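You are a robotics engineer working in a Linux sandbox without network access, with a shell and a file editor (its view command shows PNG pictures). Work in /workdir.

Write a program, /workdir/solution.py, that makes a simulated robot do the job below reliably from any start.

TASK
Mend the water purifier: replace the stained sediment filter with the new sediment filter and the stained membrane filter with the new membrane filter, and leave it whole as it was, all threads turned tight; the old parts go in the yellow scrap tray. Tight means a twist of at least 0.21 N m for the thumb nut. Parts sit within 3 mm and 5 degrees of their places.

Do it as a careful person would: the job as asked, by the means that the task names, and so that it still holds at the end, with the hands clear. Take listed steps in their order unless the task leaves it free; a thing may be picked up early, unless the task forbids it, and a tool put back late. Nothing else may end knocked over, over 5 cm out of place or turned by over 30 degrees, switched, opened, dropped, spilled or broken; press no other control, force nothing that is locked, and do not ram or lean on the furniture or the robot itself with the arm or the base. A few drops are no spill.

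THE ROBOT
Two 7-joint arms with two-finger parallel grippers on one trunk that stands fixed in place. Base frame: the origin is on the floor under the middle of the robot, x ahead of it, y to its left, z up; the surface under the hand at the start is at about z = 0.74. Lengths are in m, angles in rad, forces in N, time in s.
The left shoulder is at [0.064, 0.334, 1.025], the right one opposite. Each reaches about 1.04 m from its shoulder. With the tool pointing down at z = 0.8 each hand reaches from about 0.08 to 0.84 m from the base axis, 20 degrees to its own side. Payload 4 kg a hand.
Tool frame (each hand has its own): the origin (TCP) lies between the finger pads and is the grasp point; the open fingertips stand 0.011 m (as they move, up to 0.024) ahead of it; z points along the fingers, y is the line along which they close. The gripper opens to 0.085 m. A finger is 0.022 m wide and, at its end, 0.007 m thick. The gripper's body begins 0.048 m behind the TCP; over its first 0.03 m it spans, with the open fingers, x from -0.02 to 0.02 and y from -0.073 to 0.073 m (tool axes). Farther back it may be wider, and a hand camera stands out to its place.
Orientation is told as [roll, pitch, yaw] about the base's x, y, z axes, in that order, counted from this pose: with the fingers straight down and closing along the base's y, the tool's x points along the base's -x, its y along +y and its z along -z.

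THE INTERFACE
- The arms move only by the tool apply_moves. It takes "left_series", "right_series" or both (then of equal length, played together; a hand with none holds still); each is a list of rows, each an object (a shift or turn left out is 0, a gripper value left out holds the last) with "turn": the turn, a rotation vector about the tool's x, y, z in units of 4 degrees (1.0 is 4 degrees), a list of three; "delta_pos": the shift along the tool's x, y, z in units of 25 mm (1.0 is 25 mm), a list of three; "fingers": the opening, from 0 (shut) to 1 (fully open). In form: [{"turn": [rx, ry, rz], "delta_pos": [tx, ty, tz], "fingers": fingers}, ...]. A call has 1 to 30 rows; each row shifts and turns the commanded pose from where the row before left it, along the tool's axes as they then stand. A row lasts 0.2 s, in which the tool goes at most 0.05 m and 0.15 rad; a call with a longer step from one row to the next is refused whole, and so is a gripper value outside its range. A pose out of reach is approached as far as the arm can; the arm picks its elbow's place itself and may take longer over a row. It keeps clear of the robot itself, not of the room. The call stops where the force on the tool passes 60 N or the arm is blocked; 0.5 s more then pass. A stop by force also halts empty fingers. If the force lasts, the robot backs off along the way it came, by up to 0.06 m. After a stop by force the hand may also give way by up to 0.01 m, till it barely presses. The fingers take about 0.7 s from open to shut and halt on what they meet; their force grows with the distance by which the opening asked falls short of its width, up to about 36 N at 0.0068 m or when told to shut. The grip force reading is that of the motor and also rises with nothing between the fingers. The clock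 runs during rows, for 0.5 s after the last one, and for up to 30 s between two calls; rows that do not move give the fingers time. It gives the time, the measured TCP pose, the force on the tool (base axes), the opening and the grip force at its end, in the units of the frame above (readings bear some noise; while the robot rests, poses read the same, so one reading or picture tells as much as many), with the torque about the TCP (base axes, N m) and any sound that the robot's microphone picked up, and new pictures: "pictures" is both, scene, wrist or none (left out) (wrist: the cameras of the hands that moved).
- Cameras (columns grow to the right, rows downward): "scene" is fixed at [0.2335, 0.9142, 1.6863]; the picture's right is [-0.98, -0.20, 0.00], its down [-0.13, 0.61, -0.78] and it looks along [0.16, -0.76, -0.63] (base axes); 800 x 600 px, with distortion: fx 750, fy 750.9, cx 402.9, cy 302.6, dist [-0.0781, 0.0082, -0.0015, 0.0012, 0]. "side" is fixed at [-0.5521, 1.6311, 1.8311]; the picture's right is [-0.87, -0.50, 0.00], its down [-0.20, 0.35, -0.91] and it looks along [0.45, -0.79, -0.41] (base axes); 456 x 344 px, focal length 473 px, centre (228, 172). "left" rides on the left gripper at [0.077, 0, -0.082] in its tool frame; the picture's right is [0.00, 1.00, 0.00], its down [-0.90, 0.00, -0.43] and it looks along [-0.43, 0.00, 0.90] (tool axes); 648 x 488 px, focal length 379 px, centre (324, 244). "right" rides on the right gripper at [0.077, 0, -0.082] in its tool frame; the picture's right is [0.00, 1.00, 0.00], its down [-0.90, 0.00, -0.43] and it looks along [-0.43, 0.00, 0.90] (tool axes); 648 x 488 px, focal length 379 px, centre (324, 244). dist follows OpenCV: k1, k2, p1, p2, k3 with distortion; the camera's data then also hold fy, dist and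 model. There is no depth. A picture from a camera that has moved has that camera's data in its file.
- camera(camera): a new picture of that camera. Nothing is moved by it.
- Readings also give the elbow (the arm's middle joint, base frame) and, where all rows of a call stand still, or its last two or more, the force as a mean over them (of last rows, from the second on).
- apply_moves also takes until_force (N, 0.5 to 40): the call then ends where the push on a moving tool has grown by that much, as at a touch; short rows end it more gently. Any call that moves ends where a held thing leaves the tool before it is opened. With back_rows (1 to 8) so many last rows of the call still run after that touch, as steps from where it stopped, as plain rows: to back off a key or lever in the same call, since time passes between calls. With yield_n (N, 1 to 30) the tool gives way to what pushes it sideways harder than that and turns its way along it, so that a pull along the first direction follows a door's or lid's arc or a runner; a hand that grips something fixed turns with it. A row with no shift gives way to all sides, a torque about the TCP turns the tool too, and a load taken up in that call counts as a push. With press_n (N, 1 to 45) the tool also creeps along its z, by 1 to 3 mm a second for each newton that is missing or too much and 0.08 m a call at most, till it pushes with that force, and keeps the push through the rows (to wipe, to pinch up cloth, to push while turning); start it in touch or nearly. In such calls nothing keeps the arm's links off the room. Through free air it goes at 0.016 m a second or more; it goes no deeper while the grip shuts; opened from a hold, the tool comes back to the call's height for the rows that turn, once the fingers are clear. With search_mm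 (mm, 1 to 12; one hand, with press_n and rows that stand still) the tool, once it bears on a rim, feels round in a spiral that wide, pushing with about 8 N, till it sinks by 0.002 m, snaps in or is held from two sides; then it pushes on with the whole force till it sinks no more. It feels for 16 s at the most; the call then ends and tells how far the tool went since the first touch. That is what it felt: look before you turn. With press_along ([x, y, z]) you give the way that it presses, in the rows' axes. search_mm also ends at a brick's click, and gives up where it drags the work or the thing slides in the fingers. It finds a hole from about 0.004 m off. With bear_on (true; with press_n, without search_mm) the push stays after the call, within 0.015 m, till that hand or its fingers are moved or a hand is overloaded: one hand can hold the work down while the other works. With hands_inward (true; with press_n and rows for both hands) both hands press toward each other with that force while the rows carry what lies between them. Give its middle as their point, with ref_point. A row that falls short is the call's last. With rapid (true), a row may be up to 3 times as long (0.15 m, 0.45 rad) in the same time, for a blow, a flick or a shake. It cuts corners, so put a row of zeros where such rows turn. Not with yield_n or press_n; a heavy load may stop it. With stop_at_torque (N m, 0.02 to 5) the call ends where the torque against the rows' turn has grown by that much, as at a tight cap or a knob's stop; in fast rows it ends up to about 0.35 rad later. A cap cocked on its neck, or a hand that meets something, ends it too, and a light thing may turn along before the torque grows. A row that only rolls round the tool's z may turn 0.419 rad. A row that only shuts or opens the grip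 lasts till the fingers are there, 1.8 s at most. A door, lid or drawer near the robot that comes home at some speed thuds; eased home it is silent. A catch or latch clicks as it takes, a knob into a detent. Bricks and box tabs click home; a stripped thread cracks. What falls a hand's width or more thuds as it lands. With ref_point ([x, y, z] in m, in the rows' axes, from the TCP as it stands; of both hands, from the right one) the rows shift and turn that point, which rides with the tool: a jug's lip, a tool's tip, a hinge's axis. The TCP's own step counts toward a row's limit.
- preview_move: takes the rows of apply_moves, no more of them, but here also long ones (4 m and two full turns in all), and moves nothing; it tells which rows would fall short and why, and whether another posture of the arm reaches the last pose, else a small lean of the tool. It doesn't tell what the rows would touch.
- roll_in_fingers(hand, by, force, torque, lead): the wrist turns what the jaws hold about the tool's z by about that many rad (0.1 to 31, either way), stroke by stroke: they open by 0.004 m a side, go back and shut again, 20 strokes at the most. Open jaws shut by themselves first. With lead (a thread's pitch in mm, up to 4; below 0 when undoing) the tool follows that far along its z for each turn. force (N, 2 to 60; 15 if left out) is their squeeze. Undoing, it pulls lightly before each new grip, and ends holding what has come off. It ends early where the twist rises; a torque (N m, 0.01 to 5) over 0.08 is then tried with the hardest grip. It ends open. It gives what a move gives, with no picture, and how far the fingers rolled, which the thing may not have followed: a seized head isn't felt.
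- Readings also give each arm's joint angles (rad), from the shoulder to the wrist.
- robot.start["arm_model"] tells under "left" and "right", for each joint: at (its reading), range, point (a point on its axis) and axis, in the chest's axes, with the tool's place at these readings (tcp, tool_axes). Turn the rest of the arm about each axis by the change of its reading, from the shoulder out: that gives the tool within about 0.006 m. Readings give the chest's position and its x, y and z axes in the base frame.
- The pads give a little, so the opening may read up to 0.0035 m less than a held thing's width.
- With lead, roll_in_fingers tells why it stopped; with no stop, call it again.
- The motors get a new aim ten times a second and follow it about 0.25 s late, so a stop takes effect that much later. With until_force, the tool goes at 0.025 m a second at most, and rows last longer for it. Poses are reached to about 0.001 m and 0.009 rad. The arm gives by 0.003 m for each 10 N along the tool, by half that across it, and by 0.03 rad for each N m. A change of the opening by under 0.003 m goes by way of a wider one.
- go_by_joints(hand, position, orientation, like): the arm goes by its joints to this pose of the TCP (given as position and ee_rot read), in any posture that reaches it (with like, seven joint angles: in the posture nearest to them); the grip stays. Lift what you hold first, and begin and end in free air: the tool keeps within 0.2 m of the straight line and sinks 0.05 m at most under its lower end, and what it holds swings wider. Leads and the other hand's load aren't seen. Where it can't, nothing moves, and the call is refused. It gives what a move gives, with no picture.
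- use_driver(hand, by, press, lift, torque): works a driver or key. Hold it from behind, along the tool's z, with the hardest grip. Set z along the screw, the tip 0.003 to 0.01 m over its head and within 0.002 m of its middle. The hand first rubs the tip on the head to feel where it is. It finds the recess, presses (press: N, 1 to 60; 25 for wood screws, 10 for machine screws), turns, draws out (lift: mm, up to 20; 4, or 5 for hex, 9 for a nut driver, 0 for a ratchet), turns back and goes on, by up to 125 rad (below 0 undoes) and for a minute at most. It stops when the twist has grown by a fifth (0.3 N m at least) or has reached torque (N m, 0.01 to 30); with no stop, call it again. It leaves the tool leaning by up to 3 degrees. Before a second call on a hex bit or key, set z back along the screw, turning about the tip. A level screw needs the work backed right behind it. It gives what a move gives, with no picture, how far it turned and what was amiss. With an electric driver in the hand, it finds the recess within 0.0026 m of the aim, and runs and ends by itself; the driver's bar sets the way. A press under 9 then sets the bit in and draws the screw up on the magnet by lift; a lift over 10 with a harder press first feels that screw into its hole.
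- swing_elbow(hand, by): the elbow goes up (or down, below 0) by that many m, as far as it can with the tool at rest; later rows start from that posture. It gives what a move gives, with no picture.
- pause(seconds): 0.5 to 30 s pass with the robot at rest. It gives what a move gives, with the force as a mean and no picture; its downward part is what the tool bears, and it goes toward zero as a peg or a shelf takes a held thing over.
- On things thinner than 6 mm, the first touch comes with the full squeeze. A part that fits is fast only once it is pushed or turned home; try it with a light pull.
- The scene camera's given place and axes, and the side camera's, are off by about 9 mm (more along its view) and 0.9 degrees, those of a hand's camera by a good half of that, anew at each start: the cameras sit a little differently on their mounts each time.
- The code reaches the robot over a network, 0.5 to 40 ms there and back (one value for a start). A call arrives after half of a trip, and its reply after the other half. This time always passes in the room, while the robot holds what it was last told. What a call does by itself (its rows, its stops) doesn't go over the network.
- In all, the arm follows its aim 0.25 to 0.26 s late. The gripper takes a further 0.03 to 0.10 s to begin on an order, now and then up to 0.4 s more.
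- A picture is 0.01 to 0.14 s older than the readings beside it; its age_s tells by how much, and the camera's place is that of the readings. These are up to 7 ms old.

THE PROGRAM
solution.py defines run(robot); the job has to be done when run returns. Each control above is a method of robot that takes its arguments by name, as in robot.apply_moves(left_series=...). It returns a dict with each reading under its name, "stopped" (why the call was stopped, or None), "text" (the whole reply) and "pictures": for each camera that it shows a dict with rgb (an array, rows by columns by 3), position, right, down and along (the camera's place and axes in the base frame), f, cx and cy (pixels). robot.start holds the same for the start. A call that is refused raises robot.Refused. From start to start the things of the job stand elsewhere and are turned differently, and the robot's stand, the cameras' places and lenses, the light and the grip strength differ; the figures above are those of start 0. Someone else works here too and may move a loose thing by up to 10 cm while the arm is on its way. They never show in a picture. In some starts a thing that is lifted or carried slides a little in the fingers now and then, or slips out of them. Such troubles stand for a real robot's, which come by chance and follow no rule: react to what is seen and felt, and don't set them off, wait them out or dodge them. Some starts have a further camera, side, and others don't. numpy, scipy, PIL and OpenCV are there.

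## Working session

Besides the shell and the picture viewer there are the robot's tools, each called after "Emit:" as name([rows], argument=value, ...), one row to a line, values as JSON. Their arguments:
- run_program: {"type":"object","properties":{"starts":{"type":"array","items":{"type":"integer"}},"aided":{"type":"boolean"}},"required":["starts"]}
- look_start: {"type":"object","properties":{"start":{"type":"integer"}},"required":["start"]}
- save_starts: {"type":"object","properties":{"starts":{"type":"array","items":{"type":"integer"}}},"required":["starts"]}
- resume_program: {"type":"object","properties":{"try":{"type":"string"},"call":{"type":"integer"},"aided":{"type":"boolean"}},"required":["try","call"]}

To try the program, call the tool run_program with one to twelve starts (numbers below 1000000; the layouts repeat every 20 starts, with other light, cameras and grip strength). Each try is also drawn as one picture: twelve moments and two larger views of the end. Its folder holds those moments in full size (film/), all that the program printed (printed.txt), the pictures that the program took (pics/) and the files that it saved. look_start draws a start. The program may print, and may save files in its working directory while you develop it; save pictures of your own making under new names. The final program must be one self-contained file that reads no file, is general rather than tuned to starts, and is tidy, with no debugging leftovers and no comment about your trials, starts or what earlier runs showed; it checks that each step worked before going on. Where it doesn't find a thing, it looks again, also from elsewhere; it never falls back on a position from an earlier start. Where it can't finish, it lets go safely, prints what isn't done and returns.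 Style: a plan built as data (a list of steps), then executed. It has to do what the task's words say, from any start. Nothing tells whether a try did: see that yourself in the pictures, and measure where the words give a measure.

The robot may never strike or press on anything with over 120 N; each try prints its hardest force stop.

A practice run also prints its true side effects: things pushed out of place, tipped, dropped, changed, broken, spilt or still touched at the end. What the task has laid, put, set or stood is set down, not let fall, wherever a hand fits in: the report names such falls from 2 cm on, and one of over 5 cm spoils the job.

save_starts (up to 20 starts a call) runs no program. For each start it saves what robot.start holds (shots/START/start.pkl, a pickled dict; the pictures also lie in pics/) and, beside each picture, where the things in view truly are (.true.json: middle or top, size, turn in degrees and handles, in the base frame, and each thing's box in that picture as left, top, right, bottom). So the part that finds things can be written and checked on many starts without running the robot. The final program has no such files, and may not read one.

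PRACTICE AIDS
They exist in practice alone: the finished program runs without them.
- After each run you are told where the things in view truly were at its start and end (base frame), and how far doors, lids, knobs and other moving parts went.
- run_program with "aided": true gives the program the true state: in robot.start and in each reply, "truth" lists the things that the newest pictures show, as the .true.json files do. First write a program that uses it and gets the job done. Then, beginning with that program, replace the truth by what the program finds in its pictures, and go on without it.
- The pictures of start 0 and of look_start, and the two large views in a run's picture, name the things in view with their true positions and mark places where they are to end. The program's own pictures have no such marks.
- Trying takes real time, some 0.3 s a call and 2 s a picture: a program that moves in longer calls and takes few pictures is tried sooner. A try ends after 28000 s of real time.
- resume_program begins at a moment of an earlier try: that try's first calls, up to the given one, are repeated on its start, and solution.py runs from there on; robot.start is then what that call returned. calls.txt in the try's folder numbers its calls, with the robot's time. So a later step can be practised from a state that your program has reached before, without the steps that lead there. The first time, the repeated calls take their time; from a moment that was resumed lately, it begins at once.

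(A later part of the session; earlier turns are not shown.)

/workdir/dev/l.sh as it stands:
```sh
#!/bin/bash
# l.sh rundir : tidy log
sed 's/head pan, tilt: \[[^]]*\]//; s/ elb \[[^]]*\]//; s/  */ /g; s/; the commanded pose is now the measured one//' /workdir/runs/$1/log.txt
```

Emit:
run_program(starts=[120,123,126,134,135,136,138,139,122,121,137,124])

```text
start 120: the program ran to its end; ended at 1413 s after 806 calls; force stops 0; side effects: none; picture: runs/036_start120/film.png
truly, at the start (base frame, m): purifier base middle [0.449, -0.055, 0.829], turned -128.0 degrees; sediment filter middle [0.43, 0.192, 0.816], turned -139.0 degrees; carbon filter middle [0.473, -0.025, 0.846], turned -128.0 degrees; membrane filter middle [0.532, 0.203, 0.816], turned -15.0 degrees; polishing filter middle [0.379, -0.144, 0.846], turned -128.0 degrees; clamp plate middle [0.449, -0.055, 0.912], turned -128.0 degrees; link pipe middle [0.496, 0.005, 0.923], turned -128.0 degrees; link pipe middle [0.402, -0.114, 0.923], turned -128.0 degrees; thumb nut middle [0.548, 0.071, 0.914], turned -128.0 degrees; thumb nut middle [0.351, -0.18, 0.914], turned -128.0 degrees; stained sediment filter middle [0.52, 0.035, 0.846], turned -128.0 degrees; stained membrane filter middle [0.426, -0.084, 0.846], turned -128.0 degrees; scrap top [0.482, -0.359, 0.744], turned -97.0 degrees; blue lock grip middle [0.425, 0.29, 0.752], turned -90.0 degrees; black can cover middle [0.55, 0.305, 0.762], turned -90.0 degrees; yellow spark button middle [0.33, 0.295, 0.753], turned -90.0 degrees
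truly, at the end (base frame, m): purifier base middle [0.449, -0.055, 0.829], turned -128.0 degrees; sediment filter middle [0.519, 0.035, 0.846], turned -147.0 degrees; carbon filter middle [0.473, -0.025, 0.846], turned -128.0 degrees; membrane filter middle [0.426, -0.084, 0.846], turned -53.0 degrees; polishing filter middle [0.379, -0.144, 0.846], turned -128.0 degrees; clamp plate middle [0.449, -0.054, 0.912], turned -128.0 degrees; link pipe middle [0.496, 0.005, 0.923], turned -128.0 degrees; link pipe middle [0.402, -0.114, 0.923], turned -128.0 degrees; thumb nut middle [0.548, 0.071, 0.914], turned 13.0 degrees; thumb nut middle [0.35, -0.18, 0.914], turned -138.0 degrees; stained sediment filter middle [0.435, -0.352, 0.82], turned -105.0 degrees; stained membrane filter middle [0.53, -0.365, 0.82], turned -150.0 degrees; orange gas can middle [0.41, 0.425, 0.805], turned -90.0 degrees; green battery middle [0.355, 0.36, 0.765], turned -90.0 degrees; pot support middle [0.333, 0.535, 0.764], turned 0.0 degrees; gas knob middle [0.315, 0.425, 0.749], turned -20.0 degrees
1255 put_in: the second pipe is not where it was
1413 The purifier is mended.

start 123: the program ran to its end; ended at 1349 s after 749 calls; force stops 0; side effects: none; picture: runs/036_start123/film.png
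truly, at the start (base frame, m): purifier base middle [0.463, -0.129, 0.829], turned -131.0 degrees; sediment filter middle [0.258, -0.034, 0.816], turned 173.0 degrees; carbon filter middle [0.488, -0.101, 0.846], turned -131.0 degrees; membrane filter middle [0.304, 0.128, 0.816], turned -134.0 degrees; polishing filter middle [0.389, -0.216, 0.846], turned -131.0 degrees; clamp plate middle [0.463, -0.129, 0.912], turned -131.0 degrees; link pipe middle [0.513, -0.072, 0.923], turned -131.0 degrees; link pipe middle [0.414, -0.187, 0.923], turned -131.0 degrees; thumb nut middle [0.568, -0.008, 0.914], turned -131.0 degrees; thumb nut middle [0.359, -0.251, 0.914], turned -131.0 degrees; stained sediment filter middle [0.538, -0.043, 0.846], turned -131.0 degrees; stained membrane filter middle [0.439, -0.158, 0.846], turned -131.0 degrees; scrap top [0.467, -0.42, 0.744], turned -95.0 degrees; black can cover middle [0.5, 0.255, 0.762], turned -90.0 degrees; blue lock grip middle [0.375, 0.24, 0.752], turned -90.0 degrees; yellow spark button middle [0.28, 0.245, 0.753], turned -90.0 degrees
truly, at the end (base frame, m): purifier base middle [0.463, -0.129, 0.829], turned -131.0 degrees; sediment filter middle [0.538, -0.043, 0.846], turned 103.0 degrees; carbon filter middle [0.488, -0.1, 0.846], turned -131.0 degrees; membrane filter middle [0.439, -0.158, 0.846], turned 140.0 degrees; polishing filter middle [0.389, -0.216, 0.846], turned -131.0 degrees; clamp plate middle [0.464, -0.129, 0.912], turned -131.0 degrees; link pipe middle [0.513, -0.071, 0.923], turned -130.0 degrees; link pipe middle [0.414, -0.187, 0.923], turned -131.0 degrees; thumb nut middle [0.568, -0.008, 0.914], turned -95.0 degrees; thumb nut middle [0.359, -0.251, 0.914], turned -109.0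 degrees; stained sediment filter middle [0.515, -0.425, 0.82], turned -120.0 degrees; stained membrane filter middle [0.418, -0.416, 0.82], turned -150.0 degrees; scrap top [0.467, -0.42, 0.744], turned -95.0 degrees; orange gas can middle [0.36, 0.375, 0.805], turned -90.0 degrees; pot support middle [0.283, 0.485, 0.764], turned 0.0 degrees; green battery middle [0.305, 0.31, 0.765], turned -90.0 degrees
1275 put_in: the first pipe is not where it was
1349 The purifier is mended.

start 126: the program ran to its end; ended at 1428 s after 794 calls; force stops 0; side effects: none; picture: runs/036_start126/film.png
truly, at the start (base frame, m): purifier base middle [0.57, -0.176, 0.829], turned -58.0 degrees; sediment filter middle [0.365, -0.027, 0.816], turned -127.0 degrees; carbon filter middle [0.549, -0.144, 0.846], turned -58.0 degrees; membrane filter middle [0.599, 0.056, 0.816], turned -176.0 degrees; polishing filter middle [0.63, -0.273, 0.846], turned -58.0 degrees; clamp plate middle [0.57, -0.176, 0.912], turned -58.0 degrees; link pipe middle [0.529, -0.112, 0.923], turned -58.0 degrees; link pipe middle [0.61, -0.241, 0.923], turned -58.0 degrees; thumb nut middle [0.484, -0.041, 0.914], turned -58.0 degrees; thumb nut middle [0.655, -0.312, 0.914], turned -58.0 degrees; stained sediment filter middle [0.509, -0.08, 0.846], turned -58.0 degrees; stained membrane filter middle [0.59, -0.208, 0.846], turned -58.0 degrees; scrap top [0.535, -0.459, 0.744], turned -96.0 degrees; black can cover middle [0.6, 0.205, 0.762], turned -90.0 degrees; blue lock grip middle [0.475, 0.19, 0.752], turned -90.0 degrees; yellow spark button middle [0.38, 0.195, 0.753], turned -90.0 degrees
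truly, at the end (base frame, m): purifier base middle [0.569, -0.176, 0.829], turned -58.0 degrees; sediment filter middle [0.508, -0.08, 0.846], turned -125.0 degrees; carbon filter middle [0.549, -0.144, 0.846], turned -58.0 degrees; membrane filter middle [0.589, -0.208, 0.846], turned 141.0 degrees; polishing filter middle [0.63, -0.273, 0.846], turned -58.0 degrees; clamp plate middle [0.569, -0.176, 0.912], turned -58.0 degrees; link pipe middle [0.529, -0.113, 0.923], turned -58.0 degrees; link pipe middle [0.61, -0.241, 0.923], turned -58.0 degrees; thumb nut middle [0.484, -0.041, 0.914], turned -32.0 degrees; thumb nut middle [0.655, -0.312, 0.914], turned -174.0 degrees; stained sediment filter middle [0.487, -0.454, 0.82], turned -120.0 degrees; stained membrane filter middle [0.582, -0.463, 0.82], turned -45.0 degrees; scrap top [0.535, -0.459, 0.744], turned -96.0 degrees; orange gas can middle [0.46, 0.325, 0.805], turned -90.0 degrees; pot support middle [0.383, 0.435, 0.764], turned 0.0 degrees; pot support middle [0.383, 0.485, 0.764], turned 0.0 degrees
1428 The purifier is mended.

start 134: the program ran to its end; ended at 1341 s after 768 calls; force stops 0; side effects: none; picture: runs/036_start134/film.png
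truly, at the start (base frame, m): purifier base middle [0.444, -0.081, 0.829], turned -47.0 degrees; sediment filter middle [0.321, 0.194, 0.816], turned 6.0 degrees; carbon filter middle [0.418, -0.053, 0.846], turned -47.0 degrees; membrane filter middle [0.433, 0.149, 0.816], turned -111.0 degrees; polishing filter middle [0.522, -0.164, 0.846], turned -47.0 degrees; clamp plate middle [0.444, -0.081, 0.912], turned -47.0 degrees; link pipe middle [0.392, -0.025, 0.923], turned -47.0 degrees; link pipe middle [0.496, -0.136, 0.923], turned -47.0 degrees; thumb nut middle [0.334, 0.036, 0.914], turned -47.0 degrees; thumb nut middle [0.553, -0.198, 0.914], turned -47.0 degrees; stained sediment filter middle [0.366, 0.003, 0.846], turned -47.0 degrees; stained membrane filter middle [0.47, -0.108, 0.846], turned -47.0 degrees; scrap top [0.425, -0.369, 0.744], turned -107.0 degrees; purifier leaflet middle [0.767, -0.01, 0.873], turned -94.0 degrees; black can cover middle [0.55, 0.305, 0.762], turned -90.0 degrees; yellow scrap tray middle [0.425, -0.369, 0.762], turned -107.0 degrees
truly, at the end (base frame, m): purifier base middle [0.444, -0.081, 0.829], turned -47.0 degrees; sediment filter middle [0.366, 0.002, 0.846], turned 4.0 degrees; carbon filter middle [0.418, -0.053, 0.846], turned -47.0 degrees; membrane filter middle [0.47, -0.109, 0.846], turned -97.0 degrees; polishing filter middle [0.522, -0.164, 0.846], turned -47.0 degrees; clamp plate middle [0.443, -0.081, 0.912], turned -47.0 degrees; link pipe middle [0.392, -0.025, 0.923], turned -47.0 degrees; link pipe middle [0.496, -0.136, 0.923], turned -47.0 degrees; thumb nut middle [0.334, 0.036, 0.914], turned -90.0 degrees; thumb nut middle [0.553, -0.197, 0.914], turned -46.0 degrees; stained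 sediment filter middle [0.471, -0.384, 0.82], turned -120.0 degrees; stained membrane filter middle [0.378, -0.355, 0.82], turned -60.0 degrees; orange gas can middle [0.41, 0.425, 0.805], turned -90.0 degrees; green battery middle [0.355, 0.36, 0.765], turned -90.0 degrees; pot support middle [0.333, 0.535, 0.764], turned 0.0 degrees; gas knob middle [0.315, 0.425, 0.749], turned -20.0 degrees
1341 The purifier is mended.

start 135: the program ran to its end; ended at 1337 s after 793 calls; force stops 0; side effects: none; picture: runs/036_start135/film.png
truly, at the start (base frame, m): purifier base middle [0.513, -0.142, 0.829], turned -99.0 degrees; sediment filter middle [0.396, 0.141, 0.816], turned -132.0 degrees; carbon filter middle [0.519, -0.104, 0.846], turned -99.0 degrees; membrane filter middle [0.528, 0.111, 0.816], turned 20.0 degrees; polishing filter middle [0.496, -0.254, 0.846], turned -99.0 degrees; clamp plate middle [0.513, -0.142, 0.912], turned -99.0 degrees; link pipe middle [0.524, -0.066, 0.923], turned -99.0 degrees; link pipe middle [0.502, -0.217, 0.923], turned -99.0 degrees; thumb nut middle [0.537, 0.017, 0.914], turned -99.0 degrees; thumb nut middle [0.489, -0.3, 0.914], turned -99.0 degrees; stained sediment filter middle [0.53, -0.029, 0.846], turned -99.0 degrees; stained membrane filter middle [0.507, -0.179, 0.846], turned -99.0 degrees; scrap top [0.375, -0.441, 0.744], turned -94.0 degrees; yellow scrap tray middle [0.375, -0.441, 0.762], turned -94.0 degrees
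truly, at the end (base frame, m): purifier base middle [0.512, -0.142, 0.829], turned -99.0 degrees; sediment filter middle [0.529, -0.029, 0.846], turned 160.0 degrees; carbon filter middle [0.518, -0.104, 0.846], turned -99.0 degrees; membrane filter middle [0.506, -0.179, 0.846], turned -34.0 degrees; polishing filter middle [0.495, -0.254, 0.846], turned -99.0 degrees; clamp plate middle [0.512, -0.141, 0.912], turned -99.0 degrees; link pipe middle [0.523, -0.066, 0.923], turned -99.0 degrees; link pipe middle [0.501, -0.217, 0.923], turned -98.0 degrees; thumb nut middle [0.536, 0.017, 0.914], turned -10.0 degrees; thumb nut middle [0.488, -0.3, 0.914], turned -147.0 degrees; stained sediment filter middle [0.328, -0.439, 0.82], turned -135.0 degrees; stained membrane filter middle [0.422, -0.446, 0.82], turned -45.0 degrees; scrap top [0.375, -0.441, 0.744], turned -94.0 degrees; orange gas can middle [0.41, 0.375, 0.805], turned -90.0 degrees; pot support middle [0.333, 0.485, 0.764], turned 0.0 degrees; pot support middle [0.333, 0.535, 0.764], turned 0.0 degrees
1337 The purifier is mended.

start 136: the program ran to its end; ended at 1374 s after 779 calls; force stops 0; side effects: none; picture: runs/036_start136/film.png
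truly, at the start (base frame, m): purifier base middle [0.436, -0.045, 0.829], turned -44.0 degrees; sediment filter middle [0.577, 0.187, 0.816], turned 174.0 degrees; carbon filter middle [0.408, -0.018, 0.846], turned -44.0 degrees; membrane filter middle [0.469, 0.19, 0.816], turned 70.0 degrees; polishing filter middle [0.518, -0.124, 0.846], turned -44.0 degrees; clamp plate middle [0.436, -0.045, 0.912], turned -44.0 degrees; link pipe middle [0.381, 0.008, 0.923], turned -44.0 degrees; link pipe middle [0.49, -0.097, 0.923], turned -44.0 degrees; thumb nut middle [0.32, 0.066, 0.914], turned -44.0 degrees; thumb nut middle [0.551, -0.156, 0.914], turned -44.0 degrees; stained sediment filter middle [0.353, 0.034, 0.846], turned -44.0 degrees; stained membrane filter middle [0.463, -0.071, 0.846], turned -44.0 degrees; scrap top [0.544, -0.331, 0.744], turned -111.0 degrees; yellow scrap tray middle [0.544, -0.331, 0.762], turned -111.0 degrees; yellow spark button middle [0.33, 0.295, 0.753], turned -90.0 degrees
truly, at the end (base frame, m): purifier base middle [0.435, -0.045, 0.829], turned -44.0 degrees; sediment filter middle [0.353, 0.034, 0.846], turned -96.0 degrees; carbon filter middle [0.408, -0.018, 0.846], turned -44.0 degrees; membrane filter middle [0.462, -0.071, 0.846], turned 131.0 degrees; polishing filter middle [0.517, -0.124, 0.846], turned -44.0 degrees; clamp plate middle [0.434, -0.044, 0.912], turned -44.0 degrees; link pipe middle [0.38, 0.008, 0.923], turned -44.0 degrees; link pipe middle [0.49, -0.097, 0.923], turned -44.0 degrees; thumb nut middle [0.32, 0.066, 0.914], turned 77.0 degrees; thumb nut middle [0.551, -0.156, 0.914], turned 101.0 degrees; stained sediment filter middle [0.498, -0.314, 0.82], turned -75.0 degrees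; stained membrane filter middle [0.573, -0.344, 0.82], turned -45.0 degrees; orange gas can middle [0.41, 0.425, 0.805], turned -90.0 degrees; green battery middle [0.355, 0.36, 0.765], turned -90.0 degrees; pot support middle [0.333, 0.535, 0.764], turned 0.0 degrees; gas knob middle [0.315, 0.425, 0.749], turned -20.0 degrees
1374 The purifier is mended.

start 138: the program ran to its end; ended at 1527 s after 865 calls; force stops 0; side effects: none; picture: runs/036_start138/film.png
truly, at the start (base frame, m): purifier base middle [0.414, -0.114, 0.829], turned -80.0 degrees; sediment filter middle [0.611, -0.123, 0.816], turned -162.0 degrees; carbon filter middle [0.407, -0.076, 0.846], turned -80.0 degrees; membrane filter middle [0.421, 0.128, 0.816], turned -57.0 degrees; polishing filter middle [0.434, -0.226, 0.846], turned -80.0 degrees; clamp plate middle [0.414, -0.114, 0.912], turned -80.0 degrees; link pipe middle [0.401, -0.039, 0.923], turned -80.0 degrees; link pipe middle [0.427, -0.189, 0.923], turned -80.0 degrees; thumb nut middle [0.386, 0.044, 0.914], turned -80.0 degrees; thumb nut middle [0.442, -0.271, 0.914], turned -80.0 degrees; stained sediment filter middle [0.394, -0.002, 0.846], turned -80.0 degrees; stained membrane filter middle [0.421, -0.151, 0.846], turned -80.0 degrees; scrap top [0.521, -0.436, 0.744], turned -87.0 degrees; yellow scrap tray middle [0.521, -0.436, 0.762], turned -87.0 degrees; black can cover middle [0.6, 0.255, 0.762], turned -90.0 degrees; blue lock grip middle [0.475, 0.24, 0.752], turned -90.0 degrees
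truly, at the end (base frame, m): purifier base middle [0.414, -0.114, 0.829], turned -80.0 degrees; sediment filter middle [0.394, -0.002, 0.846], turned -152.0 degrees; carbon filter middle [0.407, -0.077, 0.846], turned -80.0 degrees; membrane filter middle [0.421, -0.151, 0.846], turned -152.0 degrees; polishing filter middle [0.434, -0.226, 0.846], turned -80.0 degrees; clamp plate middle [0.414, -0.113, 0.912], turned -80.0 degrees; link pipe middle [0.401, -0.039, 0.923], turned -80.0 degrees; link pipe middle [0.428, -0.189, 0.923], turned -80.0 degrees; thumb nut middle [0.385, 0.044, 0.914], turned -65.0 degrees; thumb nut middle [0.442, -0.271, 0.914], turned -90.0 degrees; stained sediment filter middle [0.57, -0.434, 0.82], turned -120.0 degrees; stained membrane filter middle [0.473, -0.437, 0.82], turned -135.0 degrees; scrap top [0.521, -0.436, 0.744], turned -87.0 degrees; orange gas can middle [0.46, 0.375, 0.805], turned -90.0 degrees; pot support middle [0.383, 0.485, 0.764], turned 0.0 degrees; pot support middle [0.383, 0.535, 0.764], turned 0.0 degrees
792 put_in: the clamp plate does not sit in its place
1399 put_in: the first pipe is not where it was
1527 The purifier is mended.

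start 139: the program ran to its end; ended at 1404 s after 797 calls; force stops 0; side effects: none; picture: runs/036_start139/film.png
truly, at the start (base frame, m): purifier base middle [0.512, -0.04, 0.829], turned -101.0 degrees; sediment filter middle [0.327, 0.017, 0.816], turned 142.0 degrees; carbon filter middle [0.519, -0.003, 0.846], turned -101.0 degrees; membrane filter middle [0.351, 0.204, 0.816], turned 43.0 degrees; polishing filter middle [0.49, -0.152, 0.846], turned -101.0 degrees; clamp plate middle [0.512, -0.04, 0.912], turned -101.0 degrees; link pipe middle [0.526, 0.034, 0.923], turned -101.0 degrees; link pipe middle [0.497, -0.115, 0.923], turned -101.0 degrees; thumb nut middle [0.542, 0.117, 0.914], turned -101.0 degrees; thumb nut middle [0.481, -0.197, 0.914], turned -101.0 degrees; stained sediment filter middle [0.534, 0.072, 0.846], turned -101.0 degrees; stained membrane filter middle [0.505, -0.078, 0.846], turned -101.0 degrees; scrap top [0.479, -0.363, 0.744], turned -110.0 degrees; yellow scrap tray middle [0.479, -0.363, 0.762], turned -110.0 degrees
truly, at the end (base frame, m): purifier base middle [0.512, -0.04, 0.829], turned -101.0 degrees; sediment filter middle [0.534, 0.072, 0.846], turned 10.0 degrees; carbon filter middle [0.519, -0.003, 0.846], turned -101.0 degrees; membrane filter middle [0.505, -0.077, 0.846], turned -12.0 degrees; polishing filter middle [0.49, -0.152, 0.846], turned -101.0 degrees; clamp plate middle [0.512, -0.04, 0.912], turned -101.0 degrees; link pipe middle [0.526, 0.034, 0.923], turned -101.0 degrees; link pipe middle [0.498, -0.114, 0.923], turned -101.0 degrees; thumb nut middle [0.542, 0.117, 0.914], turned -37.0 degrees; thumb nut middle [0.481, -0.197, 0.914], turned -131.0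 degrees; stained sediment filter middle [0.433, -0.347, 0.82], turned -105.0 degrees; stained membrane filter middle [0.524, -0.379, 0.82], turned -60.0 degrees; scrap top [0.479, -0.363, 0.744], turned -110.0 degrees; orange gas can middle [0.41, 0.425, 0.805], turned -90.0 degrees; green battery middle [0.355, 0.36, 0.765], turned -90.0 degrees; pot support middle [0.333, 0.535, 0.764], turned 0.0 degrees
1404 The purifier is mended.

start 122: the program ran to its end; ended at 1377 s after 787 calls; force stops 0; side effects: none; picture: runs/036_start122/film.png
truly, at the start (base frame, m): purifier base middle [0.42, -0.062, 0.829], turned -86.0 degrees; sediment filter middle [0.584, -0.053, 0.816], turned -85.0 degrees; carbon filter middle [0.417, -0.024, 0.846], turned -86.0 degrees; membrane filter middle [0.607, 0.123, 0.816], turned -86.0 degrees; polishing filter middle [0.428, -0.175, 0.846], turned -86.0 degrees; clamp plate middle [0.42, -0.062, 0.912], turned -86.0 degrees; link pipe middle [0.414, 0.014, 0.923], turned -86.0 degrees; link pipe middle [0.426, -0.137, 0.923], turned -86.0 degrees; thumb nut middle [0.407, 0.098, 0.914], turned -86.0 degrees; thumb nut middle [0.432, -0.221, 0.914], turned -86.0 degrees; stained sediment filter middle [0.411, 0.052, 0.846], turned -86.0 degrees; stained membrane filter middle [0.423, -0.099, 0.846], turned -86.0 degrees; scrap top [0.434, -0.374, 0.744], turned -99.0 degrees
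truly, at the end (base frame, m): purifier base middle [0.419, -0.061, 0.829], turned -86.0 degrees; sediment filter middle [0.411, 0.053, 0.846], turned -126.0 degrees; carbon filter middle [0.417, -0.023, 0.846], turned -86.0 degrees; membrane filter middle [0.423, -0.1, 0.846], turned -51.0 degrees; polishing filter middle [0.428, -0.175, 0.846], turned -86.0 degrees; clamp plate middle [0.42, -0.061, 0.912], turned -86.0 degrees; link pipe middle [0.414, 0.015, 0.923], turned -86.0 degrees; link pipe middle [0.425, -0.137, 0.923], turned -86.0 degrees; thumb nut middle [0.408, 0.098, 0.914], turned -26.0 degrees; thumb nut middle [0.431, -0.221, 0.914], turned -96.0 degrees; stained sediment filter middle [0.48, -0.381, 0.82], turned -120.0 degrees; stained membrane filter middle [0.385, -0.366, 0.82], turned -150.0 degrees; scrap top [0.434, -0.374, 0.744], turned -99.0 degrees; orange gas can middle [0.46, 0.425, 0.805], turned -90.0 degrees; green battery middle [0.405, 0.36, 0.765], turned -90.0 degrees; gas knob middle [0.365, 0.425, 0.749], turned -20.0 degrees
1377 The purifier is mended.

start 121: the program ran to its end; ended at 1662 s after 952 calls; force stops 0; side effects: none; picture: runs/036_start121/film.png
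truly, at the start (base frame, m): purifier base middle [0.518, -0.078, 0.829], turned -156.0 degrees; sediment filter middle [0.366, 0.105, 0.816], turned 93.0 degrees; carbon filter middle [0.552, -0.063, 0.846], turned -156.0 degrees; membrane filter middle [0.513, 0.149, 0.816], turned -25.0 degrees; polishing filter middle [0.413, -0.124, 0.846], turned -156.0 degrees; clamp plate middle [0.518, -0.078, 0.912], turned -156.0 degrees; link pipe middle [0.587, -0.047, 0.923], turned -156.0 degrees; link pipe middle [0.448, -0.109, 0.923], turned -156.0 degrees; thumb nut middle [0.664, -0.013, 0.914], turned -156.0 degrees; thumb nut middle [0.371, -0.143, 0.914], turned -156.0 degrees; stained sediment filter middle [0.622, -0.032, 0.846], turned -156.0 degrees; stained membrane filter middle [0.483, -0.094, 0.846], turned -156.0 degrees; scrap top [0.489, -0.3, 0.744], turned -85.0 degrees; blue lock grip middle [0.475, 0.29, 0.752], turned -90.0 degrees; yellow spark button middle [0.38, 0.295, 0.753], turned -90.0 degrees; green battery middle [0.405, 0.36, 0.765], turned -90.0 degrees
truly, at the end (base frame, m): purifier base middle [0.518, -0.079, 0.829], turned -156.0 degrees; sediment filter middle [0.622, -0.031, 0.846], turned -3.0 degrees; carbon filter middle [0.553, -0.063, 0.846], turned -156.0 degrees; membrane filter middle [0.483, -0.095, 0.846], turned -94.0 degrees; polishing filter middle [0.414, -0.125, 0.846], turned -156.0 degrees; clamp plate middle [0.518, -0.079, 0.912], turned -156.0 degrees; link pipe middle [0.587, -0.047, 0.923], turned -155.0 degrees; link pipe middle [0.448, -0.11, 0.923], turned -156.0 degrees; thumb nut middle [0.664, -0.013, 0.914], turned -22.0 degrees; thumb nut middle [0.372, -0.144, 0.914], turned -155.0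 degrees; stained sediment filter middle [0.44, -0.304, 0.82], turned -120.0 degrees; stained membrane filter middle [0.538, -0.296, 0.82], turned -135.0 degrees; scrap top [0.489, -0.3, 0.744], turned -85.0 degrees; orange gas can middle [0.46, 0.425, 0.805], turned -90.0 degrees; green battery middle [0.405, 0.36, 0.765], turned -90.0 degrees; gas knob middle [0.365, 0.425, 0.749], turned -20.0 degrees
152 unscrew: the purifier is not where it was
182 unscrew: the purifier is not where it was
211 unscrew: the purifier is not where it was
240 unscrew: the purifier is not where it was
270 unscrew: the purifier is not where it was
1662 The purifier is mended.

start 137: the program ran to its end; ended at 1466 s after 814 calls; force stops 0; side effects: none; picture: runs/036_start137/film.png
truly, at the start (base frame, m): purifier base middle [0.417, -0.138, 0.829], turned -85.0 degrees; sediment filter middle [0.302, 0.134, 0.816], turned 65.0 degrees; carbon filter middle [0.414, -0.1, 0.846], turned -85.0 degrees; membrane filter middle [0.572, 0.082, 0.816], turned 86.0 degrees; polishing filter middle [0.428, -0.252, 0.846], turned -85.0 degrees; clamp plate middle [0.417, -0.138, 0.912], turned -85.0 degrees; link pipe middle [0.41, -0.063, 0.923], turned -85.0 degrees; link pipe middle [0.424, -0.214, 0.923], turned -85.0 degrees; thumb nut middle [0.402, 0.021, 0.914], turned -85.0 degrees; thumb nut middle [0.432, -0.298, 0.914], turned -85.0 degrees; stained sediment filter middle [0.406, -0.025, 0.846], turned -85.0 degrees; stained membrane filter middle [0.421, -0.176, 0.846], turned -85.0 degrees; scrap top [0.4, -0.422, 0.744], turned -86.0 degrees; yellow scrap tray middle [0.4, -0.422, 0.762], turned -86.0 degrees; black can cover middle [0.5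, 0.255, 0.762], turned -90.0 degrees; purifier leaflet middle [0.669, -0.226, 0.873], turned -79.0 degrees
truly, at the end (base frame, m): purifier base middle [0.417, -0.138, 0.829], turned -85.0 degrees; sediment filter middle [0.406, -0.025, 0.846], turned 10.0 degrees; carbon filter middle [0.413, -0.101, 0.846], turned -85.0 degrees; membrane filter middle [0.421, -0.176, 0.846], turned 77.0 degrees; polishing filter middle [0.428, -0.252, 0.846], turned -85.0 degrees; clamp plate middle [0.416, -0.138, 0.912], turned -84.0 degrees; link pipe middle [0.409, -0.062, 0.923], turned -85.0 degrees; link pipe middle [0.424, -0.214, 0.923], turned -85.0 degrees; thumb nut middle [0.402, 0.021, 0.914], turned 1.0 degrees; thumb nut middle [0.432, -0.298, 0.914], turned 113.0 degrees; stained sediment filter middle [0.448, -0.419, 0.82], turned -120.0 degrees; stained membrane filter middle [0.353, -0.426, 0.82], turned -135.0 degrees; scrap top [0.4, -0.422, 0.744], turned -86.0 degrees; orange gas can middle [0.36, 0.375, 0.805], turned -90.0 degrees; pot support middle [0.283, 0.485, 0.764], turned 0.0 degrees; green battery middle [0.305, 0.31, 0.765], turned -90.0 degrees
1466 The purifier is mended.

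start 124: the program ran to its end; ended at 1283 s after 706 calls; force stops 0; side effects: none; picture: runs/036_start124/film.png
truly, at the start (base frame, m): purifier base middle [0.52, -0.16, 0.829], turned -105.0 degrees; sediment filter middle [0.364, -0.156, 0.816], turned -22.0 degrees; carbon filter middle [0.53, -0.123, 0.846], turned -105.0 degrees; membrane filter middle [0.33, -0.006, 0.816], turned 21.0 degrees; polishing filter middle [0.491, -0.27, 0.846], turned -105.0 degrees; clamp plate middle [0.52, -0.16, 0.912], turned -105.0 degrees; link pipe middle [0.54, -0.086, 0.923], turned -105.0 degrees; link pipe middle [0.5, -0.233, 0.923], turned -105.0 degrees; thumb nut middle [0.562, -0.005, 0.914], turned -105.0 degrees; thumb nut middle [0.479, -0.314, 0.914], turned -105.0 degrees; stained sediment filter middle [0.55, -0.05, 0.846], turned -105.0 degrees; stained membrane filter middle [0.51, -0.196, 0.846], turned -105.0 degrees; scrap top [0.484, -0.456, 0.744], turned -83.0 degrees; black can cover middle [0.5, 0.205, 0.762], turned -90.0 degrees; blue lock grip middle [0.375, 0.19, 0.752], turned -90.0 degrees; orange gas can middle [0.36, 0.325, 0.805], turned -90.0 degrees
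truly, at the end (base frame, m): purifier base middle [0.52, -0.16, 0.829], turned -105.0 degrees; sediment filter middle [0.549, -0.049, 0.846], turned -52.0 degrees; carbon filter middle [0.53, -0.123, 0.846], turned -105.0 degrees; membrane filter middle [0.51, -0.196, 0.846], turned -25.0 degrees; polishing filter middle [0.49, -0.27, 0.846], turned -105.0 degrees; clamp plate middle [0.52, -0.16, 0.912], turned -105.0 degrees; link pipe middle [0.54, -0.086, 0.923], turned -105.0 degrees; link pipe middle [0.5, -0.233, 0.923], turned -105.0 degrees; thumb nut middle [0.562, -0.005, 0.914], turned -60.0 degrees; thumb nut middle [0.478, -0.314, 0.914], turned -30.0 degrees; stained sediment filter middle [0.532, -0.451, 0.82], turned -120.0 degrees; stained membrane filter middle [0.436, -0.464, 0.82], turned -150.0 degrees; scrap top [0.484, -0.456, 0.744], turned -83.0 degrees; orange gas can middle [0.36, 0.325, 0.805], turned -90.0 degrees; pot support middle [0.283, 0.435, 0.764], turned 0.0 degrees; gas knob middle [0.265, 0.325, 0.749], turned -20.0 degrees
1283 The purifier is mended.
```

```bash
cd /workdir; cp -r src src_v036; dev/l.sh 036_start121 | awk '$2>135 && $2<330' | cut -c1-170 | head -70; echo; dev/l.sh 036_start138 | awk '$2>735 && $2<900' | cut -c1-200 | head -90
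```

```text
 64 136.5 r rows6 until_force=5 [343. 208.9 809.7] rot [0.003, 0.002, -1.311] F [-0.1, -0.3, -1.9] M [-0.01, -0.01, -0.02] w 0.0135
 65 140.0 r rows30 until_force=3 [343.3 209.3 772.6] rot [0.003, 0.0, -1.311] F [-1.0, -0.6, 1.2] M [-0.07, -0.01, 0.0] w 0.0135 FORCE
 66 141.1 r grip [343.3 209.3 772.5] rot [0.003, 0.0, -1.311] F [0.0, 0.5, 0.2] M [-0.02, 0.01, 0.01] w 0.0403
 67 143.4 r rows9 [344.4 209.1 990.9] rot [0.003, 0.0, -1.311] F [0.0, 0.5, 0.2] M [-0.01, -0.01, 0.04] w 0.0403
 69 144.4 LOOK right 
 69 144.4 fit second pipe sup 0.71 moved [-0.6 1.6 -0. ] at [342.9 210.5 740. ] -75.0 
 69 144.4 STEP 3 unscrew first nut cpu 24
 70 146.4 r joints [503. 97.2 989.3] rot [0.0, 0.0, -2.046] F [0.0, -0.1, -0.5] M [-0.02, 0.0, 0.03] w 0.0403
 71 148.8 r joints [662.3 -14.3 988.4] rot [-0.002, 0.002, -2.724] F [-1.4, 0.7, 0.0] M [0.0, 0.02, 0.01] w 0.0403
 72 149.6 r rows1 [663.4 -12.8 982.1] rot [-0.002, 0.002, -2.723] F [0.1, -0.6, 0.3] M [0.02, 0.0, -0.02] w 0.0403
 73 150.8 r grip [663.6 -12.9 982. ] rot [-0.002, 0.002, -2.723] F [0.8, 0.4, 0.3] M [-0.03, 0.01, 0.01] w 0.0442
 75 151.8 LOOK right 
 75 151.8 fit purifier sup 0.33 moved [ 0.7 -0.2 -0. ] at [518.4 -78.1 740. ] -156.0 
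 75 151.8 fit purifier sup 0.06 moved [-0. 7.3 -0. ] at [ 526. -176.7 740. ] 30.8 
 75 151.8 fit purifier sup 0.06 moved [ 0.7 -5.9 -0. ] at [412.7 -21.9 740. ] 10.4 
 75 151.8 fit purifier sup 0.03 moved [-18. 23.2 -0. ] at [424. 37.2 740. ] 165.8 
 75 151.8 fit purifier sup 0.06 moved [-6.2 17.9 0. ] at [ 531.8 -184.1 740. ] 34.9 
 75 151.8 PRINT unscrew: the purifier is not where it was
 76 154.6 r rows1 [660.9 -13.9 990.5] rot [-0.002, 0.002, -2.723] F [-0.3, 0.0, 0.3] M [-0.02, -0.04, 0.03] w 0.0442
 77 162.1 r joints [ 453. -51.2 1040.5] rot [0.0, -0.002, -0.389] F [0.6, 0.4, 0.0] M [-0.03, 0.03, 0.02] w 0.0442
 79 163.1 LOOK right 
 80 168.6 r joints [ 546.1 -13.8 1040.1] rot [0.0, -0.004, -1.983] F [0.1, 0.5, 0.6] M [-0.03, 0.02, 0.04] w 0.0442
 82 169.6 LOOK right 
 83 174.4 r joints [ 580.8 -107.9 1040.2] rot [-0.003, -0.002, 2.695] F [0.0, 0.0, -0.2] M [0.02, -0.01, 0.02] w 0.0442
 85 175.4 LOOK right 
 85 175.4 fit purifier sup 0.69 moved [ 0.3 -0.1 -0. ] at [518. -77.9 740. ] -156.0 
 86 179.0 r joints [661.8 -14.4 987.7] rot [0.002, 0.002, -2.724] F [0.1, 0.6, -0.3] M [-0.01, 0.0, 0.0] w 0.0442
 87 179.8 r rows1 [663.5 -12.8 980.5] rot [0.002, 0.0, -2.724] F [-0.2, -0.6, 0.2] M [0.02, -0.02, -0.02] w 0.0442
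 88 180.5 r grip [663.6 -12.7 980.8] rot [0.002, 0.0, -2.724] F [-0.6, -0.7, 0.2] M [0.0, -0.01, 0.01] w 0.0442
 90 181.5 LOOK right 
 90 181.5 fit purifier sup 0.33 moved [ 0.2 -0. -0. ] at [518.2 -78. 740. ] -156.0 
 90 181.5 fit purifier sup 0.05 moved [-0.8 7.3 0. ] at [ 525.2 -176.7 740. ] -149.1 
 90 181.5 fit purifier sup 0.05 moved [ 1.8 -4.2 -0. ] at [413.8 -20.2 740. ] 9.9 
 90 181.5 fit purifier sup 0.02 moved [-1.3 -9.4 -0. ] at [446.7 -1.4 740. ] 7.9 
 90 181.5 fit purifier sup 0.07 moved [-6. 16.9 0. ] at [ 532. -185.1 740. ] 36.2 
 90 181.5 PRINT unscrew: the purifier is not where it was
 91 184.0 r rows1 [660.7 -13.6 990.3] rot [0.002, 0.002, -2.724] F [0.9, -0.4, 0.1] M [-0.01, 0.03, 0.0] w 0.0442
 92 191.6 r joints [ 453.5 -51. 1039.6] rot [0.004, 0.0, -0.384] F [-0.1, 0.3, -0.2] M [0.01, -0.01, 0.0] w 0.0442
 94 192.6 LOOK right 
 95 198.0 r joints [ 546.4 -14.4 1039.6] rot [-0.002, -0.005, -1.986] F [-0.3, -0.4, 0.3] M [0.04, -0.07, -0.01] w 0.0442
 97 199.1 LOOK right 
 98 203.8 r joints [ 580.8 -108.5 1040.2] rot [-0.004, -0.002, 2.698] F [-0.1, 0.2, 0.2] M [0.0, 0.01, 0.0] w 0.0442
 100 204.9 LOOK right 
 100 204.9 fit purifier sup 0.69 moved [-0. -0.1 0. ] at [518. -78. 740.] -155.9 
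 101 208.5 r joints [661.8 -14.2 987.5] rot [0.0, 0.0, -2.723] F [-0.7, 0.5, -0.2] M [-0.05, 0.02, 0.03] w 0.0442
 102 209.3 r rows1 [663.4 -13.3 981.2] rot [0.0, -0.002, -2.724] F [0.1, -0.6, -0.6] M [0.01, 0.03, 0.01] w 0.0442
 103 210.1 r grip [663.6 -13.3 981.5] rot [0.0, 0.0, -2.724] F [0.3, 0.3, -0.8] M [0.04, 0.02, -0.02] w 0.0442
 105 211.1 LOOK right 
 105 211.1 fit purifier sup 0.32 moved [ 0. -0.1 -0. ] at [518. -78.1 740. ] -156.0 
 105 211.1 fit purifier sup 0.08 moved [-0. 5.1 0. ] at [ 532. -184.9 740. ] 35.2 
 105 211.1 fit purifier sup 0.06 moved [-1.9 -5. -0. ] at [410.1 -21. 740. ] 9.5 
 105 211.1 fit purifier sup 0.02 moved [-19.7 30.8 -0. ] at [422.3 44.8 740. ] 162.7 
 105 211.1 fit purifier sup 0.01 moved [-15.7 -8.5 -0. ] at [444.3 -6.5 740. ] -168.1 
 105 211.1 PRINT unscrew: the purifier is not where it was
 106 213.6 r rows1 [661. -14.8 989.8] rot [0.0, 0.0, -2.724] F [0.1, -0.6, -0.1] M [0.0, -0.01, 0.01] w 0.0442
 107 221.1 r joints [ 453.2 -51.1 1039.7] rot [0.002, 0.002, -0.387] F [-0.9, 1.1, 0.0] M [0.02, -0.01, 0.0] w 0.0442
 109 222.2 LOOK right 
 110 227.6 r joints [ 546.4 -14. 1040.1] rot [-0.005, 0.002, -1.986] F [-0.6, -0.1, -0.6] M [0.02, 0.02, 0.03] w 0.0442
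 112 228.6 LOOK right 
 113 233.4 r joints [ 580.8 -108.3 1039.7] rot [-0.002, 0.0, 2.698] F [0.0, -0.6, 0.3] M [0.02, -0.01, 0.02] w 0.0442
 115 234.4 LOOK right 
 115 234.4 fit purifier sup 0.67 moved [-0. 0.2 0. ] at [517.9 -77.9 740. ] -156.0 
 116 238.0 r joints [661.9 -13.9 987.6] rot [0.001, 0.0, -2.718] F [-0.4, -0.9, -0.2] M [-0.01, 0.01, 0.01] w 0.0442
 117 238.7 r rows1 [664.1 -12.6 981.6] rot [0.002, 0.0, -2.719] F [-0.4, 0.5, 0.0] M [-0.06, -0.01, 0.03] w 0.0442
 118 239.4 r grip [664.2 -12.7 981.6] rot [0.002, 0.0, -2.719] F [-0.5, -0.2, 0.2] M [0.01, 0.01, 0.01] w 0.0442
 120 240.4 LOOK right 
 120 240.4 fit purifier sup 0.31 moved [ 0.3 -0. -0. ] at [518.2 -77.9 740. ] -156.0 
 120 240.4 fit purifier sup 0.06 moved [-1.2 -0.1 0. ] at [ 530.8 -184.1 740. ] 34.6 
 120 240.4 fit purifier sup 0.07 moved [-5.2 24.1 -0. ] at [406.8 14.1 740. ] -8.8 
 120 240.4 fit purifier sup 0.04 moved [-16. 4.3 0. ] at [ 540. -191.7 740. ] -136.2 

 393 735.5 r rows6 until_force=5 [534. -7.6 820.8] rot [0.002, -0.003, -1.569] F [0.8, 0.1, -0.5] M [-0.02, -0.01, 0.0] w 0.0359
 395 736.5 LOOK right 
 395 736.5 fit clamp plate sup 0.68 moved [-0.3 -0.5 0. ] at [533.4 -9.1 740. ] -90.0 
 395 736.5 fit clamp plate sup 0.71 moved [0. 0.2 0. ] at [533.4 -9. 740. ] -90.0 
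 396 737.5 r rows1 [533.3 -8.5 821.2] rot [0.002, -0.002, -1.569] F [-1.4, 0.3, 0.4] M [0.0, -0.03, 0.03] w 0.0359
 397 740.0 r rows10 until_force=5 [533.8 -9.3 776.8] rot [0.002, -0.002, -1.571] F [-0.4, 0.1, 0.9] M [-0.01, -0.02, 0.02] w 0.0359
 398 741.1 r grip [533.7 -9.2 776.8] rot [0.002, -0.002, -1.571] F [0.4, 0.4, 0.1] M [0.07, 0.0, -0.03] w 0.012
 399 743.0 r rows7 until_force=12 [533.7 -9.1 805.7] rot [0.002, -0.002, -1.571] F [-0.1, 0.5, -1.3] M [0.04, 0.0, 0.01] w 0.012
 400 745.2 r rows8 [535. -9.6 997.1] rot [0.0, -0.003, -1.571] F [0.3, 0.3, -1.7] M [-0.05, 0.05, 0.02] w 0.012
 401 747.9 r joints [ 355.3 -124.8 998.2] rot [-0.002, -0.002, -1.393] F [-0.3, 0.1, -2.2] M [-0.01, -0.01, 0.01] w 0.012
 403 749.0 LOOK right held clamp plate 
 403 749.0 fit purifier sup 0.76 moved [0.6 0.1 0. ] at [ 414.7 -113.5 740. ] -79.1 
 404 750.9 r joints [ 415. -113.7 998. ] rot [0.001, 0.002, -1.384] F [-0.5, 0.1, -1.7] M [0.0, 0.0, -0.01] w 0.012
 405 752.2 r rows4 until_force=5 [ 415.3 -113.9 981.5] rot [0.001, 0.002, -1.384] F [0.7, 0.0, -0.8] M [0.02, -0.03, 0.0] w 0.012
 406 757.4 r rows30 until_force=2 [ 415.5 -114.8 956. ] rot [0.001, 0.0, -1.384] F [0.3, -0.3, -2.1] M [0.0, 0.0, 0.0] w 0.012 FORCE
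 407 759.9 r rows10 press_n=2 [ 415.1 -114.7 952.5] rot [-0.002, 0.0, -1.388] F [-2.4, -0.5, -1.2] M [-0.03, 0.05, -0.3] w 0.012
 409 761.6 r rows1 [ 415.3 -114.8 952.7] rot [-0.002, 0.002, -1.388] F [-1.7, 0.7, -1.8] M [-0.04, 0.07, -0.32] w 0.012
 410 763.2 r rows24 until_force=2 [ 415.1 -114.5 948.1] rot [-0.002, -0.002, -1.386] F [-1.6, 0.1, -0.6] M [-0.07, 0.04, -0.18] w 0.012 FORCE
 411 766.8 r rows15 press_n=2 [ 414.6 -114.4 941.8] rot [-0.004, 0.002, -1.386] F [-1.4, -0.3, 0.3] M [0.16, 0.03, -0.14] w 0.012
 413 768.5 r rows1 [ 414.9 -114.7 941.3] rot [-0.004, -0.002, -1.388] F [-0.2, -1.4, -1.8] M [-0.05, 0.05, -0.2] w 0.012
 414 769.7 r rows16 until_force=2 [ 414.5 -114.9 940.4] rot [0.0, -0.007, -1.386] F [-0.9, -0.1, -1.4] M [-0.13, 0.01, -0.17] w 0.012 FORCE
 415 772.2 r rows10 press_n=2 [ 415.3 -115. 939.7] rot [-0.001, -0.011, -1.386] F [-2.0, 0.9, -0.1] M [-0.27, 0.02, -0.24] w 0.012
 417 773.9 r rows1 [ 415.3 -115.4 939.7] rot [0.0, -0.011, -1.386] F [-1.2, 1.2, 0.8] M [-0.25, 0.0, -0.22] w 0.012
 418 775.1 r rows14 until_force=2 [ 415. -115.4 939.1] rot [0.0, -0.012, -1.384] F [-1.0, 0.6, 0.0] M [-0.29, -0.02, -0.19] w 0.012 FORCE
 419 778.6 r rows15 press_n=2 [ 414.8 -114.2 938.7] rot [-0.002, -0.012, -1.384] F [-1.8, -0.5, 0.4] M [-0.31, -0.02, -0.21] w 0.012
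 421 780.4 r rows1 [ 414.7 -114.5 938. ] rot [0.0, -0.016, -1.384] F [-1.6, 0.4, 1.2] M [-0.39, -0.02, -0.19] w 0.012
 422 781.8 r rows13 until_force=2 [ 414.9 -114.8 936.3] rot [0.004, -0.017, -1.386] F [-0.3, 0.1, 1.1] M [-0.26, -0.02, -0.04] w 0.012 FORCE
 423 783.3 r rows9 until_force=8 [ 415. -115.2 936.3] rot [0.001, -0.013, -1.386] F [-0.2, 0.0, 0.4] M [-0.24, -0.08, -0.05] w 0.012 FORCE
 424 784.2 r grip [ 415.2 -114.3 936.2] rot [-0.003, -0.002, -1.377] F [-0.4, -1.3, 0.9] M [0.02, 0.0, 0.0] w 0.0362
 425 785.4 r rows3 [ 413. -115.7 998. ] rot [-0.002, 0.0, -1.377] F [-0.7, 0.2, 0.6] M [0.03, -0.01, -0.01] w 0.0362
 426 786.6 r grip [ 413.1 -115.8 998. ] rot [-0.002, 0.0, -1.377] F [-0.1, 0.8, 0.0] M [0.01, 0.01, 0.03] w 0.0002
 427 787.3 r rows1 [ 414.6 -115.1 998.2] rot [-0.002, 0.0, -1.377] F [0.6, 1.1, -0.4] M [0.03, 0.02, 0.0] w 0.0002
 428 788.4 r rows3 [ 415.8 -114.5 973.4] rot [-0.003, -0.002, -1.377] F [-0.3, 0.0, 0.0] M [0.01, -0.01, -0.01] w 0.0002
 429 791.6 r rows17 until_force=3 [ 416. -115. 957.9] rot [-0.003, 0.0, -1.377] F [-0.1, 0.3, 0.0] M [-0.01, 0.01, 0.01] w 0.0002 FORCE
 430 792.5 r rows2 [ 415.6 -114.4 997.3] rot [-0.002, 0.0, -1.377] F [0.1, 0.6, -0.6] M [0.0, -0.02, -0.01] w 0.0002
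 430 792.5 PRINT put_in: the clamp plate does not sit in its place
 431 793.6 r grip [ 415.8 -114.4 997.1] rot [-0.002, 0.0, -1.377] F [0.5, -0.6, 0.1] M [-0.03, 0.03, 0.03] w 0.0363
 432 794.4 r grip [ 415.8 -114.4 997.1] rot [-0.002, 0.0, -1.377] F [0.1, 0.7, -0.4] M [0.02, -0.01, 0.02] w 0.0363
 434 795.4 LOOK right 
 434 795.4 fit purifier sup 0.47 moved [-0. -0.1 -0. ] at [ 414.7 -113.5 740. ] -79.7 
 434 795.4 fit purifier sup 0.02 moved [6.4 0.5 0. ] at [376.4 8.5 740. ] 179.9 
 434 795.4 fit purifier sup 0.02 moved [-7.5 2.3 0. ] at [452.5 4.3 740. ] -169.4 
 434 795.4 fit purifier sup 0.04 moved [-2. -0.1 -0. ] at [386. -10.1 740. ] -168.5 
 434 795.4 fit purifier sup 0.03 moved [-8.2 2.7 -0. ] at [385.8 16.7 740. ] 176.2 
 435 798.0 r rows4 until_force=5 [ 416.7 -114.8 982.6] rot [-0.001, 0.0, -1.394] F [-0.7, -0.9, -0.4] M [0.04, -0.02, 0.01] w 0.0363
 437 799.0 LOOK right 
 437 799.0 fit purifier sup 0.40 moved [-0.1 0. -0. ] at [ 414.6 -113.5 740. ] -79.8 
 437 799.0 fit purifier sup 0.02 moved [-8.7 -5.1 -0. ] at [451.3 -3.1 740. ] -168.7 
 437 799.0 fit purifier sup 0.01 moved [-9.2 -6.2 -0. ] at [348.8 -4.2 740. ] -176.3 
 437 799.0 fit purifier sup 0.02 moved [17.5 6.2 0. ] at [411.5 20.2 740. ] 0.3 
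 437 799.0 fit purifier sup 0.00 moved [ 7.5 -6.6 -0. ] at [341.5 -28.6 740. ] 4.1 
 437 799.0 fit purifier sup 0.44 moved [ 0. -0. -0.] at [ 414.6 -113.5 740. ] -79.8 
 438 803.3 r rows10 until_force=5 [ 416.4 -113.6 938.1] rot [-0.001, 0.0, -1.394] F [0.0, 0.1, 0.8] M [-0.01, 0.02, -0.01] w 0.0363
 439 804.5 r grip [ 415.5 -113.9 938.1] rot [-0.005, 0.002, -1.395] F [-2.1, 0.0, -0.1] M [0.05, 0.05, 0.01] w 0.0119
 440 806.5 r rows7 until_force=12 [ 416.9 -113.4 967.8] rot [-0.002, 0.0, -1.394] F [-0.7, 0.7, -2.4] M [0.02, -0.01, 0.02] w 0.0119
 441 807.4 r rows2 [ 415.6 -114.4 997.6] rot [-0.002, 0.0, -1.394] F [1.4, -0.6, -1.7] M [-0.01, 0.0, 0.0] w 0.0119
 442 810.1 r joints [541.5 -26.2 998.1] rot [-0.002, 0.0, -1.573] F [0.6, 0.5, -3.0] M [0.01, 0.01, 0.0] w 0.0119
 444 811.1 LOOK right held clamp plate 
 444 811.1 fit purifier sup 0.54 moved [ 0.2 -0.4 -0. ] at [ 414.8 -113.9 740. ] -79.6 
 445 817.8 r rows30 until_force=5 [541.3 -25.1 848.7] rot [-0.002, 0.001, -1.573] F [0.0, -0.5, -1.9] M [-0.02, -0.01, -0.02] w 0.0119
 446 819.5 r rows6 until_force=5 [541.2 -25.7 817.9] rot [-0.002, 0.0, -1.573] F [-0.2, 0.0, -1.6] M [0.0, -0.02, 0.01] w 0.0119
 447 822.9 r rows30 until_force=3 [541.2 -25.4 781.9] rot [-0.004, 0.001, -1.573] F [0.0, -0.2, -1.4] M [-0.03, 0.0, 0.03] w 0.0119 FORCE
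 448 824.0 r grip [541.4 -25.4 781.8] rot [-0.002, 0.001, -1.573] F [0.0, 0.7, -0.2] M [0.0, -0.01, 0.03] w 0.0366
 449 827.1 r rows9 [541.4 -26. 997.6] rot [-0.002, 0.001, -1.573] F [0.0, 0.5, 0.2] M [-0.02, 0.02, 0.01] w 0.0366
 451 828.1 LOOK right 
 451 828.1 fit clamp plate sup 0.89 moved [ 0.9 -0.8 0. ] at [541.9 -25.7 740. ] -90.0 
 452 829.2 r joints [542.2 -25.8 997.8] rot [-0.002, 0.001, -1.573] F [1.0, 0.0, -0.5] M [0.01, -0.01, 0.0] w 0.0366
 453 830.0 r grip [542.2 -25.9 997.6] rot [-0.002, 0.001, -1.573] F [-0.3, 0.3, -0.1] M [0.0, 0.0, 0.0] w 0.0366
 455 831.0 LOOK right 
 455 831.0 fit purifier sup 0.51 moved [-0.3 -0.3 0. ] at [ 414.3 -113.9 740. ] -79.7 
 455 831.0 fit clamp plate sup 0.89 moved [-0.3 -0. 0. ] at [541.7 -25.8 740. ] -90.0 
 456 837.8 r rows30 until_force=5 [542.1 -25.6 850.4] rot [-0.002, 0.001, -1.573] F [-0.5, 0.6, 0.3] M [-0.02, 0.02, 0.02] w 0.0366
 457 839.5 r rows6 until_force=5 [542.1 -25.1 820.3] rot [-0.002, 0.001, -1.573] F [-0.1, -0.6, 0.0] M [0.0, 0.0, -0.02] w 0.0366
 459 840.5 LOOK right 
 459 840.5 fit clamp plate sup 0.68 moved [-0.1 -0.7 0. ] at [541.5 -26.4 740. ] -90.0 
 459 840.5 fit clamp plate sup 0.72 moved [0. 0.3 0. ] at [541.6 -26.1 740. ] -90.0 
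 460 841.4 r rows1 [542. -25. 820.5] rot [-0.002, 0.001, -1.573] F [-0.4, -0.4, -0.8] M [0.04, 0.02, -0.01] w 0.0366
 461 844.7 r rows10 until_force=5 [541.7 -26.8 776.7] rot [-0.002, 0.001, -1.573] F [-0.7, -0.1, -0.2] M [-0.02, 0.01, -0.03] w 0.0366
 462 845.8 r grip [541.6 -27.2 776.6] rot [-0.002, 0.001, -1.573] F [-0.8, -0.6, 0.1] M [-0.04, -0.07, 0.06] w 0.0119
 463 847.9 r rows7 until_force=12 [542.4 -25.8 807.9] rot [-0.002, 0.001, -1.573] F [0.4, -0.2, -1.4] M [0.01, 0.01, 0.01] w 0.0119
 464 850.8 r rows8 [540.6 -23.9 994.7] rot [-0.002, 0.001, -1.573] F [-0.7, 0.5, -2.2] M [-0.07, 0.01, 0.01] w 0.0119
 465 853.5 r joints [ 355.5 -124.4 997.6] rot [0.0, -0.004, -1.398] F [-0.3, 0.8, -1.7] M [-0.02, -0.03, 0.02] w 0.0119
 467 854.5 LOOK right held clamp plate 
 467 854.5 fit purifier sup 0.78 moved [-0. -0.1 0. ] at [ 414.6 -113.6 740. ] -79.1 
 468 856.4 r joints [ 414.9 -114.5 997.8] rot [0.0, 0.0, -1.379] F [-0.7, -0.1, -1.1] M [-0.01, -0.02, -0.03] w 0.0119
 469 857.9 r rows4 until_force=5 [ 413.3 -115.1 981. ] rot [0.0, 0.0, -1.379] F [-0.2, 0.5, -2.0] M [0.0, 0.02, 0.01] w 0.0119
 470 863.0 r rows30 until_force=2 [ 414.4 -113.6 955.6] rot [0.0, 0.003, -1.379] F [0.0, 0.1, -0.3] M [0.19, 0.06, 0.05] w 0.0119 FORCE
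 471 865.6 r rows10 press_n=2 [ 414.1 -115.1 955.6] rot [0.0, 0.003, -1.38] F [-0.3, -2.6, 2.3] M [0.1, 0.0, 0.0] w 0.0119
 473 867.3 r rows1 [ 414.1 -115.1 955.6] rot [0.0, 0.003, -1.38] F [-0.3, -2.7, 3.4] M [0.09, 0.04, -0.01] w 0.0119
 474 868.4 r rows27 until_force=2 [ 414. -115.2 955.6] rot [0.0, 0.003, -1.38] F [0.5, -0.7, -0.1] M [0.12, 0.0, -0.02] w 0.0119 FORCE
```

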